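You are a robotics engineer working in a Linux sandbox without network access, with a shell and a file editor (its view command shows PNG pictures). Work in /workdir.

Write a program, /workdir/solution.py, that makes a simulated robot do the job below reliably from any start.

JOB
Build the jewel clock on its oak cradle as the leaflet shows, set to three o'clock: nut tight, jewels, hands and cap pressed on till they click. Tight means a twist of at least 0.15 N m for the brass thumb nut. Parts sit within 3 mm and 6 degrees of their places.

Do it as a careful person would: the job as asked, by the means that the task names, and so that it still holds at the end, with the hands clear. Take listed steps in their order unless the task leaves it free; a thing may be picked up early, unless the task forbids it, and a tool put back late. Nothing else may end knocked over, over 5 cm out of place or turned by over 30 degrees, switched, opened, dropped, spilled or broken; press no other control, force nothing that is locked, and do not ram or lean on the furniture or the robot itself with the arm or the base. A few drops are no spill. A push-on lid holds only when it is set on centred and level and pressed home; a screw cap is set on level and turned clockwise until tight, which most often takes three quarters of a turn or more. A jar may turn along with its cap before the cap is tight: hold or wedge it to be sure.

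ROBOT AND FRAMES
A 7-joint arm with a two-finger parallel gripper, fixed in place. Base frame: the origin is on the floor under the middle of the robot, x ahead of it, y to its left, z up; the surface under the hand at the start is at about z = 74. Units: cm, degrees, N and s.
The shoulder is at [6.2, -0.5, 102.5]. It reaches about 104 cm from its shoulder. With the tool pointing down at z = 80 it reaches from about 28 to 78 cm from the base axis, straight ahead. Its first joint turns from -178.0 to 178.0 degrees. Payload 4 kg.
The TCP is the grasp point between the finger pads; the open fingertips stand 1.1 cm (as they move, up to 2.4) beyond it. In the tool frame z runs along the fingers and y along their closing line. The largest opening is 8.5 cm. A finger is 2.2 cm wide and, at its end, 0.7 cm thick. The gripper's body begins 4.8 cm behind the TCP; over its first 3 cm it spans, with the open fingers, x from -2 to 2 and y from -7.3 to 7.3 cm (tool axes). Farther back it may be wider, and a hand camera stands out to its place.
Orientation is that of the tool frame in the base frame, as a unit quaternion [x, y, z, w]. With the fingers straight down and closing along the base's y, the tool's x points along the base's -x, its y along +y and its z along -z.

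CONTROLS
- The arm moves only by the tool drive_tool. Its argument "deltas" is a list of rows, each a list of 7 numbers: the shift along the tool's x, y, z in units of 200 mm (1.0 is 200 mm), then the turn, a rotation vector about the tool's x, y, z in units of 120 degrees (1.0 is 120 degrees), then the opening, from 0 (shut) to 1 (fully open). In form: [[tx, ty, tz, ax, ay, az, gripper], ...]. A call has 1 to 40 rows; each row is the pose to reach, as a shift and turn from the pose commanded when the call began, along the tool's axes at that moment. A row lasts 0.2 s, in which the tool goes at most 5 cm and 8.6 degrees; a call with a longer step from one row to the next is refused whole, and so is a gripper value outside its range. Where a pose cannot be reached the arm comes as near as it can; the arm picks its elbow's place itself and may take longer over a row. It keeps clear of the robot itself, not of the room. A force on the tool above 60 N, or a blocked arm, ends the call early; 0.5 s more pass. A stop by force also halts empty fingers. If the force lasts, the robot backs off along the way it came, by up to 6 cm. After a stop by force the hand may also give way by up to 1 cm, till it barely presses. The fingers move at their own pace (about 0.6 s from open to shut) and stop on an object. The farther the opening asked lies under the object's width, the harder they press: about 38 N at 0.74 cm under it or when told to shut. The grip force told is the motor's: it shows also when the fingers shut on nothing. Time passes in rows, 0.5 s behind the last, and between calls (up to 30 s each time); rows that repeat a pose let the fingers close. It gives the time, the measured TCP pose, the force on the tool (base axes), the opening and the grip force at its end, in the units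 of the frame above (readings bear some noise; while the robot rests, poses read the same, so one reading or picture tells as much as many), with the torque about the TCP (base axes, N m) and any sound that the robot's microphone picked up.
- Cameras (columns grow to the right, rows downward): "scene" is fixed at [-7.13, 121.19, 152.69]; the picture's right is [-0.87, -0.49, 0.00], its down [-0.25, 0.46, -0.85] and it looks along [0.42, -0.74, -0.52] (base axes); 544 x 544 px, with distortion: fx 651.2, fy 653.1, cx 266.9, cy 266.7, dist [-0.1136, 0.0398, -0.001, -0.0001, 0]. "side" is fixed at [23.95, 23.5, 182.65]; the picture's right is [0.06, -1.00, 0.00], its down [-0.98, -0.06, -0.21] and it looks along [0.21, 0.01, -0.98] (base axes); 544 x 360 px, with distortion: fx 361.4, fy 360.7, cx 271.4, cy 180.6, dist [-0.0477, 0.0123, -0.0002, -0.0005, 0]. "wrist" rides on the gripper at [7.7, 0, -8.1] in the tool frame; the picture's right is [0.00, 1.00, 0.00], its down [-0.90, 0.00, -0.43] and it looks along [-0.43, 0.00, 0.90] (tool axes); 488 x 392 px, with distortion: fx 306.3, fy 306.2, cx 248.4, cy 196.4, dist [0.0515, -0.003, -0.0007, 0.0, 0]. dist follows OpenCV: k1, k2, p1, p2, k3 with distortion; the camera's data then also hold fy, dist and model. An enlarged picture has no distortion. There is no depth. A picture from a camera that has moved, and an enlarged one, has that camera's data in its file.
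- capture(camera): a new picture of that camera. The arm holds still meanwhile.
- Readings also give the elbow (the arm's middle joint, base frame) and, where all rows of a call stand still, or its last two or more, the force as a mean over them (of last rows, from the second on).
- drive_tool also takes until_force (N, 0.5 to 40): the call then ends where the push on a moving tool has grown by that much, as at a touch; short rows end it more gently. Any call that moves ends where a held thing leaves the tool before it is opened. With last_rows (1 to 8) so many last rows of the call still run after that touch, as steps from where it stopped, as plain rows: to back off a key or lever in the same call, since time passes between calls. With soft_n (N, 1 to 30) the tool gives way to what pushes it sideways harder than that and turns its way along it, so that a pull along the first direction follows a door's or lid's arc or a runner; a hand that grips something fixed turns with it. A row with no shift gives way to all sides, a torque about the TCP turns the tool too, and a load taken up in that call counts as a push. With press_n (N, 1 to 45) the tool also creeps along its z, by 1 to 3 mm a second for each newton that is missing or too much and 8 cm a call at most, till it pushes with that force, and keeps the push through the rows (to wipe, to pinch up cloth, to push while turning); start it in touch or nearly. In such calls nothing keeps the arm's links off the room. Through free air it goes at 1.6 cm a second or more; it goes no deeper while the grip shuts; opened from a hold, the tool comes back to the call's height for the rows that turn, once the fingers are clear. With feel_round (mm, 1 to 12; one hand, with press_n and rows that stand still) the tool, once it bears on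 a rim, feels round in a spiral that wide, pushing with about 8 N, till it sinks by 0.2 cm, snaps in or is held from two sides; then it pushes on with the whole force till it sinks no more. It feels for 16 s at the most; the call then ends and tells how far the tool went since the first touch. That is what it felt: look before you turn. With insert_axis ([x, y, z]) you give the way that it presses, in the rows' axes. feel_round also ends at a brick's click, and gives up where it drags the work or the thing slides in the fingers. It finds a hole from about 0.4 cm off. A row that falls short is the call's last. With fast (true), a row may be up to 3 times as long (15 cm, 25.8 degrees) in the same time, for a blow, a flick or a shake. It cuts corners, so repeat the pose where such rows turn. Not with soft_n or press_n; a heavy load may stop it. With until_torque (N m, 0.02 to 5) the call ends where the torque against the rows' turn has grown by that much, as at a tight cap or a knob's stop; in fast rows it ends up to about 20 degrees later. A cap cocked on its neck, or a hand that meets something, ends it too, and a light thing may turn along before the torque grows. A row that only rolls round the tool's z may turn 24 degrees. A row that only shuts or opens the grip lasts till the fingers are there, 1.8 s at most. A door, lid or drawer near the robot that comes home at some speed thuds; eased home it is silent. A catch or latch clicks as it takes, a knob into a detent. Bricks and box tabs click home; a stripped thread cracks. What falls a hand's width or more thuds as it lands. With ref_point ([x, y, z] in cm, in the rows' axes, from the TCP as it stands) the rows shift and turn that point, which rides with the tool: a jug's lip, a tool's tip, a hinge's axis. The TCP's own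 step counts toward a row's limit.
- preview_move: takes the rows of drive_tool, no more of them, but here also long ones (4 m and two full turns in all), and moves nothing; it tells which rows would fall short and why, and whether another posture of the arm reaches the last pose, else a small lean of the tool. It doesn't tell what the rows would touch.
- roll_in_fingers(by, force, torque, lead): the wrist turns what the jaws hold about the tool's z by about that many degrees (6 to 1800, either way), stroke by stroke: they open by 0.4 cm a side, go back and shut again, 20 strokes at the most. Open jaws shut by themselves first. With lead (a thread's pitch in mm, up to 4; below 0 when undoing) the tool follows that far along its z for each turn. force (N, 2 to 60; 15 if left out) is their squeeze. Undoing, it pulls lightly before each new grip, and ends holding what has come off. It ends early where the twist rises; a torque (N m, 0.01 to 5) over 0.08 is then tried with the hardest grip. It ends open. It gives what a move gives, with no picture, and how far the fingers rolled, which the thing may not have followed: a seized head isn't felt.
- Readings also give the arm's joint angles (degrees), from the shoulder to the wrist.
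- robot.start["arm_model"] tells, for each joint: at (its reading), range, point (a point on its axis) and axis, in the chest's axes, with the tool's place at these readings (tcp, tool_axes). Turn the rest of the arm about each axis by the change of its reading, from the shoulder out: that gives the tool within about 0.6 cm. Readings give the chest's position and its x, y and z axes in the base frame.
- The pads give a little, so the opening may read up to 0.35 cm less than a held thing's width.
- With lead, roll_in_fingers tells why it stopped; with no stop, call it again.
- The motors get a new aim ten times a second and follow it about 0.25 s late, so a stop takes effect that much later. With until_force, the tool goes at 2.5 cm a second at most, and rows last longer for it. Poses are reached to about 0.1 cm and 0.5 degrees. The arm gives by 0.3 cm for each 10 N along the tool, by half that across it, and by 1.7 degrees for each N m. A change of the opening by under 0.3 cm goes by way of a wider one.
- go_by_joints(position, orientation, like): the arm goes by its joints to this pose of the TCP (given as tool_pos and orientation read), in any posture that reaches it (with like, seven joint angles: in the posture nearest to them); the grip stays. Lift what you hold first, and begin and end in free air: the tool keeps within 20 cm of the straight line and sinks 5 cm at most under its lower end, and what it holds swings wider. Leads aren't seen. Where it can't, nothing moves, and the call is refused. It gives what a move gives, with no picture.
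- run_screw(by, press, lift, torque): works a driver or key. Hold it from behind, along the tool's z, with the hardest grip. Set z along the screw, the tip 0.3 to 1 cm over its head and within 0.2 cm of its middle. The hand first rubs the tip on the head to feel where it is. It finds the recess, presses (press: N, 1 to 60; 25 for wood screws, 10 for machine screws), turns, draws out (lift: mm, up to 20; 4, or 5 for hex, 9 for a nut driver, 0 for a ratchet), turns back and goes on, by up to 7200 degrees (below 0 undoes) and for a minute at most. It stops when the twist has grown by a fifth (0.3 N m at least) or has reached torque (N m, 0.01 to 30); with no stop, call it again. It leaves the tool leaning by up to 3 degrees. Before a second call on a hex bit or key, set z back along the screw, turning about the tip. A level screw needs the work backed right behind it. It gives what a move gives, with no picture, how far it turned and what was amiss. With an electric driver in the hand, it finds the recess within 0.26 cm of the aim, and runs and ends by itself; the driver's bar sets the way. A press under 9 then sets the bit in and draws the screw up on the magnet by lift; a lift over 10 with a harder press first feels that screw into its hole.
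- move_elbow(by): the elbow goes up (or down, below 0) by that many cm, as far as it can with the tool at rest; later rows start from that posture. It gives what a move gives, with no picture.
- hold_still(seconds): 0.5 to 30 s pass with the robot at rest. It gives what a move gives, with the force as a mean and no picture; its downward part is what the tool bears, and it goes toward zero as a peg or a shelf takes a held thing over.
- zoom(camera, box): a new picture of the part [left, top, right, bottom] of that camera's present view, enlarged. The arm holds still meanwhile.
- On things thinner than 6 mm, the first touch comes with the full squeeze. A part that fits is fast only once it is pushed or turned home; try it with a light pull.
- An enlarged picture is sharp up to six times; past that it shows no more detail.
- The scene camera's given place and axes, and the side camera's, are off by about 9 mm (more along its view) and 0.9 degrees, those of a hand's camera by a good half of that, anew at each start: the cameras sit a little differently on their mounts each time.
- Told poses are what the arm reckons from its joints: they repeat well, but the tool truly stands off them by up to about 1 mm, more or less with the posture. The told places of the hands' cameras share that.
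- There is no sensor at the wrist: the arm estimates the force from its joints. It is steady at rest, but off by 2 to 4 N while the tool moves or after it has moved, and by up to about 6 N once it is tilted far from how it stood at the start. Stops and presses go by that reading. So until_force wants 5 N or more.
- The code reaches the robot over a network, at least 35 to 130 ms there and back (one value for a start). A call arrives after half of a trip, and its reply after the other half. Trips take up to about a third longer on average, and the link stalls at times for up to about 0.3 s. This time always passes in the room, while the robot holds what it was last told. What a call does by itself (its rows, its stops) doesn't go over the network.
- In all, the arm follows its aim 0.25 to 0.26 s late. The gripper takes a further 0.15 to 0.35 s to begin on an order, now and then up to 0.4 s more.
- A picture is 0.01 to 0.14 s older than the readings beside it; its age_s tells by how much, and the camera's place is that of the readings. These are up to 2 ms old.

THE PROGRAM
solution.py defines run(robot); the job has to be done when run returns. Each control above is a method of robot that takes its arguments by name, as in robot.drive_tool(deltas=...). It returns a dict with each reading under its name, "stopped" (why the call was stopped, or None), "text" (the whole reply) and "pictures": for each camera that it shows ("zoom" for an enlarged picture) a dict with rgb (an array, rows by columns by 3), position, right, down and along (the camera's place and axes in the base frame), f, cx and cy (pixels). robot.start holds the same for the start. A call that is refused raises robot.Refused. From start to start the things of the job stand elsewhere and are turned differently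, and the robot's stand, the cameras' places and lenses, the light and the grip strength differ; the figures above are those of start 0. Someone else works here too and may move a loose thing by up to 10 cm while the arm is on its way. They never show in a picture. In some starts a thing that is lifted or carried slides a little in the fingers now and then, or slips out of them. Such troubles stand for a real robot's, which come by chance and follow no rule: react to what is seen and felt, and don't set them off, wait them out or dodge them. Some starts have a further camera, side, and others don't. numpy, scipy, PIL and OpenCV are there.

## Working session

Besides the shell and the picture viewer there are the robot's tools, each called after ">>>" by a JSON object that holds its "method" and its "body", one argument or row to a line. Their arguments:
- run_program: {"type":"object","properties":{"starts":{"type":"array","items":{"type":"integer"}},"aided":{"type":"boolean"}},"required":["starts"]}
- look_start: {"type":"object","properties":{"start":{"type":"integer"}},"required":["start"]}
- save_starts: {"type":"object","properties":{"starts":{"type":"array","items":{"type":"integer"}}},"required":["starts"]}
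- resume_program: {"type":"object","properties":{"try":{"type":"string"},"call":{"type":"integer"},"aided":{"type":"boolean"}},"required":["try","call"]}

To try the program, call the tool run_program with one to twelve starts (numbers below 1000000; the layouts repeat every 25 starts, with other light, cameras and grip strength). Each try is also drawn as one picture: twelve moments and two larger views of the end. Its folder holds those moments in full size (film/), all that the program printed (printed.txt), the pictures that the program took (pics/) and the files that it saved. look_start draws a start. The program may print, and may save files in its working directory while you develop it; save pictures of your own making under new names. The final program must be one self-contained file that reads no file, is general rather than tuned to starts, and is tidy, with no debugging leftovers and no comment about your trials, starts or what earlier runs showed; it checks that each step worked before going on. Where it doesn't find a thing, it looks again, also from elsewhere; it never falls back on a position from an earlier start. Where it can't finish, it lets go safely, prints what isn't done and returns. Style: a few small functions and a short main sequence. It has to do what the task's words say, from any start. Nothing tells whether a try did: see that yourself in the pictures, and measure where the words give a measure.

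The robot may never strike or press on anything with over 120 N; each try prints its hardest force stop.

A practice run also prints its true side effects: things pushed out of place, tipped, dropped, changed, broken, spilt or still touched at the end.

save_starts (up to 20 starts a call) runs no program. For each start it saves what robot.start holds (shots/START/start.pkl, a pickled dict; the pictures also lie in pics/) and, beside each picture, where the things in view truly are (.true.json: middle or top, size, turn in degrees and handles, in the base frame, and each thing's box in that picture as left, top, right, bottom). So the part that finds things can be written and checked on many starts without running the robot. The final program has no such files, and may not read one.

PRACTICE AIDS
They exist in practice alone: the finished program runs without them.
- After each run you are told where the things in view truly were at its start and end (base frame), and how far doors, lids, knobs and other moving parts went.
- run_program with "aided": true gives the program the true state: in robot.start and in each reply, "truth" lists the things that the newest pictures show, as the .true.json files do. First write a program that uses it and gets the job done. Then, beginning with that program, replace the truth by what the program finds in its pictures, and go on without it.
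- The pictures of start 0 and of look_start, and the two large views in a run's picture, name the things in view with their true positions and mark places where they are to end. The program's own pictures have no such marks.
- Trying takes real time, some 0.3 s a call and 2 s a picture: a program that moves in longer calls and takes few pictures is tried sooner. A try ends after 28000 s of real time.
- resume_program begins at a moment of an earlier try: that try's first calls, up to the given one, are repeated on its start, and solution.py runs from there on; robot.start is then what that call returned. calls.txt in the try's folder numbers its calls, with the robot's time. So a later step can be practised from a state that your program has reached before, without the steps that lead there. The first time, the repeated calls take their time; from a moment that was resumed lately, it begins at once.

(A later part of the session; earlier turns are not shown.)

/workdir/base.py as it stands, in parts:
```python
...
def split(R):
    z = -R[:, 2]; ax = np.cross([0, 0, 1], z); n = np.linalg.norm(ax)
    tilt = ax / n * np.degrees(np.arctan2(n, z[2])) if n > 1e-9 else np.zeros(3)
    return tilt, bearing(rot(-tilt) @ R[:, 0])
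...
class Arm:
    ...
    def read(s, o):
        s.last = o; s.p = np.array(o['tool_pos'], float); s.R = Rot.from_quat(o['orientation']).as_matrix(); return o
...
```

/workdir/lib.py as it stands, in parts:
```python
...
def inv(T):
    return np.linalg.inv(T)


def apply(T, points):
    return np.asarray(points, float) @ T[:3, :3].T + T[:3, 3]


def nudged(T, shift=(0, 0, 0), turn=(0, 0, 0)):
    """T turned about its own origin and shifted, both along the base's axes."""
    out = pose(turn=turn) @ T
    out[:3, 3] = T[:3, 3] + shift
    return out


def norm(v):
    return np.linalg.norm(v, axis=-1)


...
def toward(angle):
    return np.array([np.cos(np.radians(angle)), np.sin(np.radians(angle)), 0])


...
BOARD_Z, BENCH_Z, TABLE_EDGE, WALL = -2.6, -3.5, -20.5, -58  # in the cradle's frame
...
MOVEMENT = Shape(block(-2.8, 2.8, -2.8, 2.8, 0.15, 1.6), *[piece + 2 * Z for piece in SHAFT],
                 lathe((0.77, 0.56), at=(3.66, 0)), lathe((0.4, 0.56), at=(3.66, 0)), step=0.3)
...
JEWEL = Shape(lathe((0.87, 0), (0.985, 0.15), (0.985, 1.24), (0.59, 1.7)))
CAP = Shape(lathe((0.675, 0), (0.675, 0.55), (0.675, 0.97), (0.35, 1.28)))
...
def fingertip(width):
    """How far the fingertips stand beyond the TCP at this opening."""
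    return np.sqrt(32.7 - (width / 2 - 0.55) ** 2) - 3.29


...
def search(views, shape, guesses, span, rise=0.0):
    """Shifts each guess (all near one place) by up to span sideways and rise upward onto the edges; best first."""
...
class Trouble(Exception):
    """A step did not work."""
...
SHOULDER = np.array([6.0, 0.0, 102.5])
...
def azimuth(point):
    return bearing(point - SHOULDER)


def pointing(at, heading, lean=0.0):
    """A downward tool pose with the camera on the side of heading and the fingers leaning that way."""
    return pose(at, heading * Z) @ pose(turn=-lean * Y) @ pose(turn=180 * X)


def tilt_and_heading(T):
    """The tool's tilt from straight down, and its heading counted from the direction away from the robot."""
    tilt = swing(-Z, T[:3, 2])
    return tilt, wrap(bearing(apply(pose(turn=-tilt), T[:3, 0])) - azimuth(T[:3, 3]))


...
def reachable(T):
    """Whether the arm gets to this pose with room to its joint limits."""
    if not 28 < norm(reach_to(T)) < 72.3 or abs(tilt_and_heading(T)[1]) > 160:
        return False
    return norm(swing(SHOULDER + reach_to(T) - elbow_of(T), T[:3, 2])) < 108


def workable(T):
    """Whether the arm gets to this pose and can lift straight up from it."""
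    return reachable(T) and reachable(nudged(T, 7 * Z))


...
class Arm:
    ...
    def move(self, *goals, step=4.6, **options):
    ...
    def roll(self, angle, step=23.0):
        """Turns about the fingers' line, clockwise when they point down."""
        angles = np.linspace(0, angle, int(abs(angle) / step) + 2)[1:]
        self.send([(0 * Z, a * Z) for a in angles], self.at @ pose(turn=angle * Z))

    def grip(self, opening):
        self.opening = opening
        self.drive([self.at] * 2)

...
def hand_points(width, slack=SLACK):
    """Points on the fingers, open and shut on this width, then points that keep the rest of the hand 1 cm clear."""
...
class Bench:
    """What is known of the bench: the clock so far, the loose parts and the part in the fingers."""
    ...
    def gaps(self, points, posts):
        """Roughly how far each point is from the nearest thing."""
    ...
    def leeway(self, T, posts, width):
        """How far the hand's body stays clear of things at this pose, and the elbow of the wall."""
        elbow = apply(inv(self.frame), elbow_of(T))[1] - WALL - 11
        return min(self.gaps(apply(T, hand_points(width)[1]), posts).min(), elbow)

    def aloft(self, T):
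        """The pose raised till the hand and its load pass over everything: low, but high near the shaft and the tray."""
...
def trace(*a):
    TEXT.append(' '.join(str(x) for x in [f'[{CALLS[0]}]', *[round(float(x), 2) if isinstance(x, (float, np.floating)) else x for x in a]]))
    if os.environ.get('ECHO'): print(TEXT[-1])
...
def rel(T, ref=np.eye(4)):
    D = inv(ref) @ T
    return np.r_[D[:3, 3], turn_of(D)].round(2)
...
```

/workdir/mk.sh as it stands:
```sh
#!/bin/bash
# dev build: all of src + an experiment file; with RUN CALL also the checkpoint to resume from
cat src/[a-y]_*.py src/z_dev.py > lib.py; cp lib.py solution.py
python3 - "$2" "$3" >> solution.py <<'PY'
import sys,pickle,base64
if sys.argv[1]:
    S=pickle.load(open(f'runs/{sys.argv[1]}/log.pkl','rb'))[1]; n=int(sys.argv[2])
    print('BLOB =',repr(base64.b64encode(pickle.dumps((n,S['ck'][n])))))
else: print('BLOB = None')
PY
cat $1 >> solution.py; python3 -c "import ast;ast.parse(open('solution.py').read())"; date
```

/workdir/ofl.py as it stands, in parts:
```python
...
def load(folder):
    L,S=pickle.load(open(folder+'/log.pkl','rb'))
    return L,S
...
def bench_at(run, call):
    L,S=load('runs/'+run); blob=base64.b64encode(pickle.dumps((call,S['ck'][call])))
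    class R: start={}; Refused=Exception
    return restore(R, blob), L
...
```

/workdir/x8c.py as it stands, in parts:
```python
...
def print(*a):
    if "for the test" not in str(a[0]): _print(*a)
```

```bash
cd /workdir && cat > t36.py <<'E'
import pickle,glob,json,re,sys,numpy as np
np.set_printoptions(precision=2,suppress=True,linewidth=200)
for r in sorted(glob.glob(f'runs/{sys.argv[1]}_*')):
    L,S=pickle.load(open(r+'/log.pkl','rb')); C={}
    for c in S['calls']:
        d=dict(l.split(': ',1) for l in c[3].split('\n') if ': ' in l)
        if 'wrist_torque' in d: C[c[0]]=(json.loads(d['wrist_torque'])[2],float(d['gripper_force']),float(d['grip_width']))
    t=open(r+'/trace.txt').read()
    ends=[int(x) for x in re.findall(r'\[(\d+)\] stroke',t)]; m=re.search(r'\[(\d+)\] tight \[(.*?)\]',t); e=int(m[1]); n=len(m[2].split())-1
    free=np.array([[C[k][0] for k in range(x-12,x+1)] for x in ends[:-1]])
    prev=np.array([C[k][0] for k in range(ends[-1]-12,ends[-1]+1)])
    last=np.array([C[k][0] for k in range(e-n+1,e+1)])
    print(r[5:],'free %.2f +- %.2f'%(free.mean(),free.std()),'tight-free',last-free.mean(),'mean %.2f'%(last.mean()-free.mean()),'grip',np.round(np.mean([C[k][1] for k in range(e-n+1,e+1)])),'prev tail',prev[-3:]-free.mean())
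E
python3 t36.py 038
```

```text
038_start62 free -0.02 +- 0.10 tight-free [0.14 0.12 0.36 0.08 0.23] mean 0.19 grip 26.0 prev tail [0.25 0.37 0.26]
038_start63 free -0.02 +- 0.06 tight-free [0.08 0.56 0.12 0.12 0.18] mean 0.22 grip 38.0 prev tail [0.35 0.32 0.03]
038_start64 free 0.22 +- 0.08 tight-free [ 0.16 -0.13  0.36 -0.03  0.11] mean 0.10 grip 33.0 prev tail [0.12 0.4  0.35]
038_start65 free 0.05 +- 0.05 tight-free [0.08 0.27 0.09 0.   0.15] mean 0.12 grip 22.0 prev tail [0.24 0.27 0.03]
038_start66 free -0.01 +- 0.07 tight-free [0.08 0.07 0.01 0.15 0.09] mean 0.08 grip 35.0 prev tail [0.27 0.27 0.1 ]
038_start67 free 0.03 +- 0.09 tight-free [-0.07  0.26  0.1  -0.03  0.29  0.07  0.32  0.15] mean 0.13 grip 27.0 prev tail [0.16 0.17 0.15]
038_start68 free 0.05 +- 0.06 tight-free [ 0.23  0.07  0.19  0.05 -0.12] mean 0.08 grip 26.0 prev tail [0.26 0.09 0.16]
038_start69 free -0.12 +- 0.06 tight-free [0.16 0.34 0.1  0.08 0.25] mean 0.19 grip 25.0 prev tail [0.11 0.34 0.11]
038_start70 free -0.03 +- 0.06 tight-free [ 0.07 -0.18  0.19 -0.06 -0.17] mean -0.03 grip 20.0 prev tail [ 0.22 -0.11  0.18]
038_start71 free 0.12 +- 0.07 tight-free [0.37 0.13 0.09 0.35] mean 0.24 grip 35.0 prev tail [ 0.44  0.02 -0.05]
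038_start72 free 0.04 +- 0.06 tight-free [ 0.01  0.44  0.11 -0.12  0.16  0.14  0.34  0.14] mean 0.15 grip 32.0 prev tail [0.31 0.39 0.22]
038_start73 free 0.08 +- 0.09 tight-free [ 0.16  0.49  0.13 -0.13  0.28] mean 0.18 grip 31.0 prev tail [-0.01  0.15  0.05]
```

```bash
cd /workdir && cat > t37.py <<'E'
import pickle,glob,json,re,sys,numpy as np
np.set_printoptions(precision=2,suppress=True,linewidth=220)
for r in [r for a in sys.argv[1:] for r in sorted(glob.glob(f'runs/{a}_*'))]:
    L,S=pickle.load(open(r+'/log.pkl','rb')); C={}
    for c in S['calls']:
        d=dict(l.split(': ',1) for l in c[3].split('\n') if ': ' in l)
        if 'wrist_torque' in d: C[c[0]]=(json.loads(d['wrist_torque'])[2],float(d['gripper_force']),float(d['grip_width']))
    t=open(r+'/trace.txt').read()
    ends=[int(x) for x in re.findall(r'\[(\d+)\] stroke',t)]; m=re.search(r'\[(\d+)\] tight \[(.*?)\]',t)
    if not m or len(ends)<3: continue
    e=int(m[1]); n=len(m[2].split())-1
    free=np.array([[C[k] for k in range(x-12,x+1) if k in C] for x in ends[:-1]][1:])
    ks=[k for k in list(range(ends[-1]-12,ends[-1]+1))+list(range(e-n+1,e+1)) if k in C]
    A=np.array([C[k] for k in ks]); st=S['ck'][min(k for k in S['ck'] if k>=e)]['arm']['strength']
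    print(r[5:],'strength %.0f free grip %.0f'%(st,free[...,1].mean()),'top3',np.sort(A[:,0]-free[...,0].mean())[-3:],'sd %.2f'%free[...,0].std(),'w',A[-n-6:,2])
E
python3 t37.py 038 035
```

```text
038_start62 strength 28 free grip 24 top3 [0.26 0.36 0.37] sd 0.10 w [2.23 2.2  2.2  2.2  2.23 2.3  2.41 2.3  2.3  2.41 2.23]
038_start63 strength 42 free grip 36 top3 [0.33 0.36 0.57] sd 0.06 w [2.21 2.21 2.24 2.24 2.37 2.37 2.24 2.37 2.37 2.24 2.4 ]
038_start64 strength 37 free grip 33 top3 [0.35 0.36 0.4 ] sd 0.08 w [2.2  2.2  2.2  2.25 2.25 2.33 2.4  2.33 2.33 2.4  2.25]
038_start65 strength 22 free grip 22 top3 [0.24 0.27 0.27] sd 0.05 w [2.21 2.21 2.24 2.24 2.31 2.41 2.38 2.31 2.41 2.24 2.38]
038_start66 strength 41 free grip 25 top3 [0.15 0.27 0.27] sd 0.07 w [2.23 2.23 2.23 2.23 2.36 2.36 2.23 2.36 2.36 2.23 2.39]
038_start67 strength 29 free grip 26 top3 [0.26 0.29 0.32] sd 0.09 w [2.2  2.2  2.2  2.23 2.29 2.39 2.36 2.29 2.39 2.29 2.36 2.36 2.29 2.39]
038_start68 strength 27 free grip 26 top3 [0.18 0.22 0.25] sd 0.06 w [2.24 2.24 2.24 2.32 2.4  2.24 2.32 2.4  2.24 2.4  2.32]
038_start69 strength 26 free grip 25 top3 [0.26 0.35 0.35] sd 0.06 w [2.21 2.21 2.21 2.23 2.28 2.39 2.37 2.28 2.39 2.28 2.37]
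038_start70 strength 20 free grip 20 top3 [0.18 0.19 0.22] sd 0.06 w [2.24 2.24 2.24 2.4  2.32 2.32 2.4  2.32 2.32 2.4  2.24]
038_start71 strength 36 free grip 33 top3 [0.37 0.44 0.48] sd 0.07 w [2.21 2.23 2.23 2.28 2.4  2.23 2.28 2.4  2.23 2.35]
038_start72 strength 35 free grip 31 top3 [0.34 0.39 0.44] sd 0.06 w [2.2  2.2  2.2  2.23 2.29 2.41 2.35 2.29 2.41 2.29 2.35 2.35 2.23 2.41]
038_start73 strength 40 free grip 23 top3 [0.16 0.28 0.49] sd 0.09 w [2.18 2.18 2.26 2.26 2.33 2.41 2.33 2.29 2.41 2.29 2.37]
035_start13 strength 26 free grip 25 top3 [0.22 0.31 0.31] sd 0.06 w [2.21 2.21 2.23 2.23 2.4  2.28 2.23 2.4  2.28 2.35]
035_start14 strength 37 free grip 33 top3 [0.37 0.38 0.39] sd 0.06 w [2.24 2.2  2.2  2.24 2.24 2.36 2.4  2.24 2.36 2.36 2.28 2.4 ]
035_start15 strength 28 free grip 24 top3 [0.23 0.25 0.36] sd 0.06 w [2.2  2.2  2.2  2.24 2.24 2.39 2.39 2.24 2.36 2.36 2.28 2.39]
035_start16 strength 38 free grip 35 top3 [0.28 0.45 0.46] sd 0.07 w [2.25 2.21 2.25 2.25 2.35 2.35 2.31 2.31 2.35 2.25 2.39 2.31 2.31 2.39]
035_start18 strength 40 free grip 34 top3 [0.43 0.65 0.69] sd 0.08 w [2.2  2.2  2.24 2.24 2.28 2.4  2.36 2.28 2.4  2.24 2.36]
035_start19 strength 21 free grip 20 top3 [0.1  0.15 0.22] sd 0.08 w [2.24 2.24 2.24 2.24 2.24 2.24 2.2  2.2  2.2  2.2  2.2  2.2  2.2  2.2  2.24 2.28 2.4  2.28 2.36]
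035_start20 strength 40 free grip 37 top3 [0.35 0.38 0.41] sd 0.07 w [2.21 2.23 2.23 2.23 2.33 2.35 2.33 2.33 2.35 2.23 2.4  2.33 2.33 2.4 ]
035_start21 strength 36 free grip 31 top3 [0.26 0.29 0.51] sd 0.08 w [2.21 2.23 2.23 2.32 2.39 2.23 2.32 2.39 2.23 2.37 2.37 2.28]
035_start22 strength 33 free grip 31 top3 [0.37 0.39 0.47] sd 0.06 w [2.24 2.24 2.2  2.24 2.28 2.4  2.36 2.28 2.4  2.24 2.32 2.4 ]
035_start24 strength 42 free grip 24 top3 [0.21 0.22 0.24] sd 0.06 w [2.2  2.25 2.25 2.33 2.4  2.25 2.33 2.4  2.25 2.35 2.35 2.33 2.4  2.25]
```

```bash
cd /workdir && cat x8c.py; for r in runs/036_*; do echo $r $(tail -1 $r/printed.txt) $(tail -1 $r/calls.txt | cut -c1-40); done; grep -h DROP runs/03[136]_*/trace.txt | awk '{print $3,$4}' | sed 's/\[.*//' | sort | uniq -c
```

```text
# stress test: every part is let fall once somewhere on its way
DROPPED = set()
RNG = np.random.default_rng(int(time.time()))
P_DROP = lambda part: 0.07 if part.shape is JEWEL else 0.7 if part.clicks else 0.15
PLAIN = np.array([(49.5, 48.8), (53, 45.3), (59.5, 4.5)])
_travel = Bench.travel
def _dropping(self, goal):
    arm = self.arm
    if self.part and self.part.name not in DROPPED:
        DROPPED.add(self.part.name)
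        if RNG.random() < P_DROP(self.part) and norm(PLAIN - self.frame[:2, 3]).min() > 1:
            def cut(*goals, **k):
                if len(goals) < 4:
                    return Arm.move(arm, *goals, **k)
                del arm.move
                n = max(2, round(len(goals) * RNG.uniform(0.3, 1.1)))
                arm.move(*goals[:n], **k)
                trace("DROP", self.part.name, rel(arm.at @ self.held, self.clock)[:3])
                arm.grip(arm.width + 1.0); arm.grip(0)
                raise Trouble("dropped for the test")
            arm.move = cut
    _travel(self, goal)
Bench.travel = _dropping
_print = print
def print(*a):
    if "for the test" not in str(a[0]): _print(*a)
runs/036_start38 Not done: minute hand, cap 1167 1696.4 s drive_tool
runs/036_start39 The clock is built and shows three o'clock. 670 972.5 s drive_tool
runs/036_start40 The clock is built and shows three o'clock. 900 1358.5 s drive_tool
runs/036_start41 The clock is built and shows three o'clock. 764 1105.0 s drive_tool
runs/036_start42 The clock is built and shows three o'clock. 820 1224.6 s drive_tool
runs/036_start43 The clock is built and shows three o'clock. 754 1038.7 s drive_tool
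runs/036_start44 Not done: minute hand, cap 923 1381.5 s drive_tool
runs/036_start45 The clock is built and shows three o'clock. 834 1221.0 s drive_tool
runs/036_start46 Not done: rubber ring, face, washer, nut, red jewel at 12, orange jewel at 1, yellow jewel at 2, green jewel at 3, blue jewel at 4, purple jewel at 5, red jewel at 6, orange jewel at 7, yellow jewel at 8, green jewel at 9, blue jewel at 10, purple jewel at 11, hour hand, minute hand, cap 452 909.1 s drive_tool
runs/036_start47 The clock is built and shows three o'clock. 690 967.0 s drive_tool
runs/036_start48 The clock is built and shows three o'clock. 676 948.7 s drive_tool
runs/036_start49 Not done: minute hand, cap 1003 1470.7 s drive_tool
      2 blue jewel
      5 cap 
      1 face 
     10 hour hand
     10 minute hand
      1 movement 
      2 nut 
      1 orange jewel
      2 purple jewel
      1 red jewel
      3 rubber ring
      1 washer 
      2 yellow jewel
```

```bash
cd /workdir && cat > x8d.py <<'E'

# stress test: parts are thrown down at new places (board edges, by the cradle, by other parts) or let fall over the dial
DROPPED = set()
RNG = np.random.default_rng()
def _odds(part):
    if part.kind == "hand": return 0.35, 0.45
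    if part.shape is CAP: return 0.15, 0.5
    if part.shape is JEWEL: return 0.0, 0.2
    return 0.0, {"nut": 0.7, "movement": 0.35}.get(part.kind, 0)
def _somewhere(bench):
    part, posts = bench.part, bench.posts()
    for _ in range(400):
        how, x, y = RNG.random(), RNG.uniform(-18, 14), RNG.uniform(-41, 38)
        if how < 0.35: x = -16 + RNG.normal(0, 0.3 * part.radius)
        elif how < 0.5: y = -40 + RNG.normal(0, 0.3 * part.radius)
        elif how < 0.7: x, y = RNG.uniform(-9, 11), RNG.choice([-1, 1]) * (10.7 + min(part.radius, 4) + RNG.uniform(0, 1.5))
        spot = apply(bench.frame, (x, y, BOARD_Z))
        room = (norm(posts[:, :2] - spot[:2]) - posts[:, 2]).min() - min(part.radius, 4)
        if abs(y) < 10.5 + min(part.radius, 4) and x > -11 - min(part.radius, 4) or room < 1 or how > 0.85 and room > 2: continue
        lean = 0 if part.shape is MOVEMENT else RNG.uniform(-30, 50)
        tool = pointing(spot, azimuth(spot) + RNG.uniform(-70, 70), lean)
        points = np.r_[apply(bench.held, part.corners), *hand_points(part.width)]
        tool = nudged(tool, np.r_[(spot - apply(tool @ bench.held, part.middle))[:2], spot[2] - apply(tool, points)[:, 2].min() + (0.3 if part.shape is MOVEMENT else RNG.uniform(1, 2.5))])
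        if workable(tool) and bench.leeway(tool, posts, part.width) > 0.5 and bench.gaps(apply(tool, points), posts).min() > 0.1 and norm((spot - SHOULDER)[:2]) > 33: return tool
_travel = Bench.travel
def _dropping(self, goal):
    arm = self.arm
    if self.part and self.part.name not in DROPPED:
        DROPPED.add(self.part.name)
        (dial, scatter), luck = _odds(self.part), RNG.random()
        tool = None
        if luck < dial:
            tool = self.aloft(nudged(arm.at, np.r_[(self.clock[:3, 3] - apply(arm.at @ self.held, self.part.middle))[:2] + RNG.uniform(0, 6) * toward(RNG.uniform(0, 360))[:2], 0]))
            tool = tool if reachable(tool) else None
        elif luck < dial + scatter:
            tool = _somewhere(self)
        if tool is not None:
            _travel(self, tool)
            trace("DROP", self.part.name, rel(arm.at @ self.held, self.clock)[:3])
            arm.grip(arm.width + 1.0); arm.move(nudged(arm.at, 4 * Z)); arm.grip(0)
            raise Trouble("dropped for the test")
    _travel(self, goal)
Bench.travel = _dropping
_stroke = stroke
def stroke(arm):
    tight = _stroke(arm)
    if tight and arm.strength < 30 and tilt_and_heading(arm.at)[1] > -40:
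        rows = []
        for _ in range(30):
            arm.roll(3.1); rows.append((arm.reply["wrist_torque"][2], arm.width))
        trace("FINE", arm.strength, *[f"{t:.2f}/{w:.2f}" for t, w in rows])
    return tight
_print = print
def print(*a):
    if "for the test" not in str(a[0]): _print(*a)
E
./mk.sh x8d.py; cat > t38.py <<'E'
import time
from ofl import *
exec(open('x8d.py').read())
for name in ('next movement','next nut','next red jewel at 12','next hour hand','next cap'):
    L,S=load('runs/038_start67'); ck=[k for k,c in S['ck'].items() if c['name']==name][0]
    b,L=bench_at('038_start67',ck); p=b.todo[0]; b.part=p; b.held=inv(pointing(p.middle+fingertip(p.width)*Z-0.3*Z,22.5))
    t=time.time()
    for _ in range(5):
        T=_somewhere(b); _print(name, None if T is None else rel(T@b.held,b.frame), round(time.time()-t,2))
E
python3 t38.py
```

```text
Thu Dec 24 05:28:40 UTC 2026
next movement [ -16.25  -27.21   -2.3    -0.      0.   -106.89] 0.02
next movement [-16.34  35.44  -2.3    0.     0.    -5.04] 0.05
next movement [-18.35   3.35  -2.3   -0.     0.   -58.8 ] 0.07
next movement [-17.78  26.11  -2.3    0.     0.    -3.29] 0.09
next movement [-16.14   7.61  -2.3   -0.     0.   -39.43] 0.12
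next nut [-16.72 -14.44  -1.29  -6.55   9.92  21.82] 0.02
next nut [-16.3   17.93  -0.08   0.13  10.16 -46.31] 0.03
next nut [-16.23  -1.29  -0.79  -5.2    8.12  20.21] 0.05
next nut [-15.75  36.49   0.66  10.29 -42.56 -16.94] 0.07
next nut [-16.35   2.17  -0.72  -1.71   6.92 -17.21] 0.08
next red jewel at 12 [-15.94 -33.09  -1.39  -0.21   2.08 -33.29] 0.01
next red jewel at 12 [-15.66 -30.44   0.08  -0.61 -35.66 -45.5 ] 0.03
next red jewel at 12 [ -4.88 -12.29  -0.8   -1.3    2.08  18.98] 0.04
next red jewel at 12 [ -7.07 -12.48  -1.19   0.85   3.05 -75.97] 0.06
next red jewel at 12 [-17.83 -39.96  -0.41  -1.83  11.12 -26.25] 0.08
next hour hand [-18.51  20.51   1.23  -4.73  18.88 -16.69] 0.01
next hour hand [  5.86 -27.64  -0.93 -19.43 -36.3  -97.53] 0.01
next hour hand [-15.72  34.97  -1.    24.77 -16.28  66.92] 0.02
next hour hand [-17.23 -18.02  -0.03  12.82 -30.69   0.33] 0.02
next hour hand [-19.02  14.93   0.05   4.99 -19.6  -16.25] 0.03
next cap [-15.66   7.99  -0.57 -16.42  14.49  51.55] 0.0
next cap [ -8.42 -39.86  -0.06   4.91 -18.34 -14.86] 0.01
next cap [-15.24 -14.41  -0.13  17.86 -44.95  -1.56] 0.01
next cap [-15.38 -10.44  -0.4   15.8  -44.86  -5.84] 0.01
next cap [-12.21 -21.55  -0.98   9.26 -18.2    8.84] 0.02
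```

```bash
cd /workdir && sed -i 's/RNG.uniform(-18, 14), RNG/RNG.uniform(-15, 14), RNG/; s/if how < 0.35: x = -16 + RNG.normal(0, 0.3 \* part.radius)/if how < 0.25: x = max(-17, -15.8 + RNG.normal(0, 0.3 * part.radius))/; s/else RNG.uniform(1, 2.5))/else 0.6 if x < -14 else RNG.uniform(1, 2.5))/' x8d.py && ./mk.sh x8d.py && python3 t38.py | head -12
```

```text
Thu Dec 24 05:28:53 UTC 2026
next movement [-17.     3.82  -2.3    0.     0.   -24.1 ] 0.02
next movement [-1.72 14.83 -2.3   0.    0.    6.38] 0.05
next movement [-15.29   2.91  -2.3   -0.     0.   -42.16] 0.07
next movement [-17.     9.65  -2.3   -0.     0.   -60.13] 0.09
next movement [ -1.03 -26.1   -2.3   -0.     0.   -91.28] 0.11
next nut [-15.84 -27.6   -1.41  11.58 -27.45   0.74] 0.02
next nut [ -7.05 -12.06  -0.17  15.77 -30.33   9.64] 0.03
next nut [  8.02 -40.36   0.41  11.98 -41.1  -11.91] 0.05
next nut [ -8.83  12.84  -0.07  -3.62  13.87 -15.7 ] 0.06
next nut [-15.49  15.64  -1.7    9.7  -11.37  35.72] 0.08
next red jewel at 12 [ -0.68 -39.74  -0.73  -1.72 -20.16 -54.21] 0.01
next red jewel at 12 [  0.37  12.56  -1.16  -6.83 -24.25 -75.33] 0.03
```

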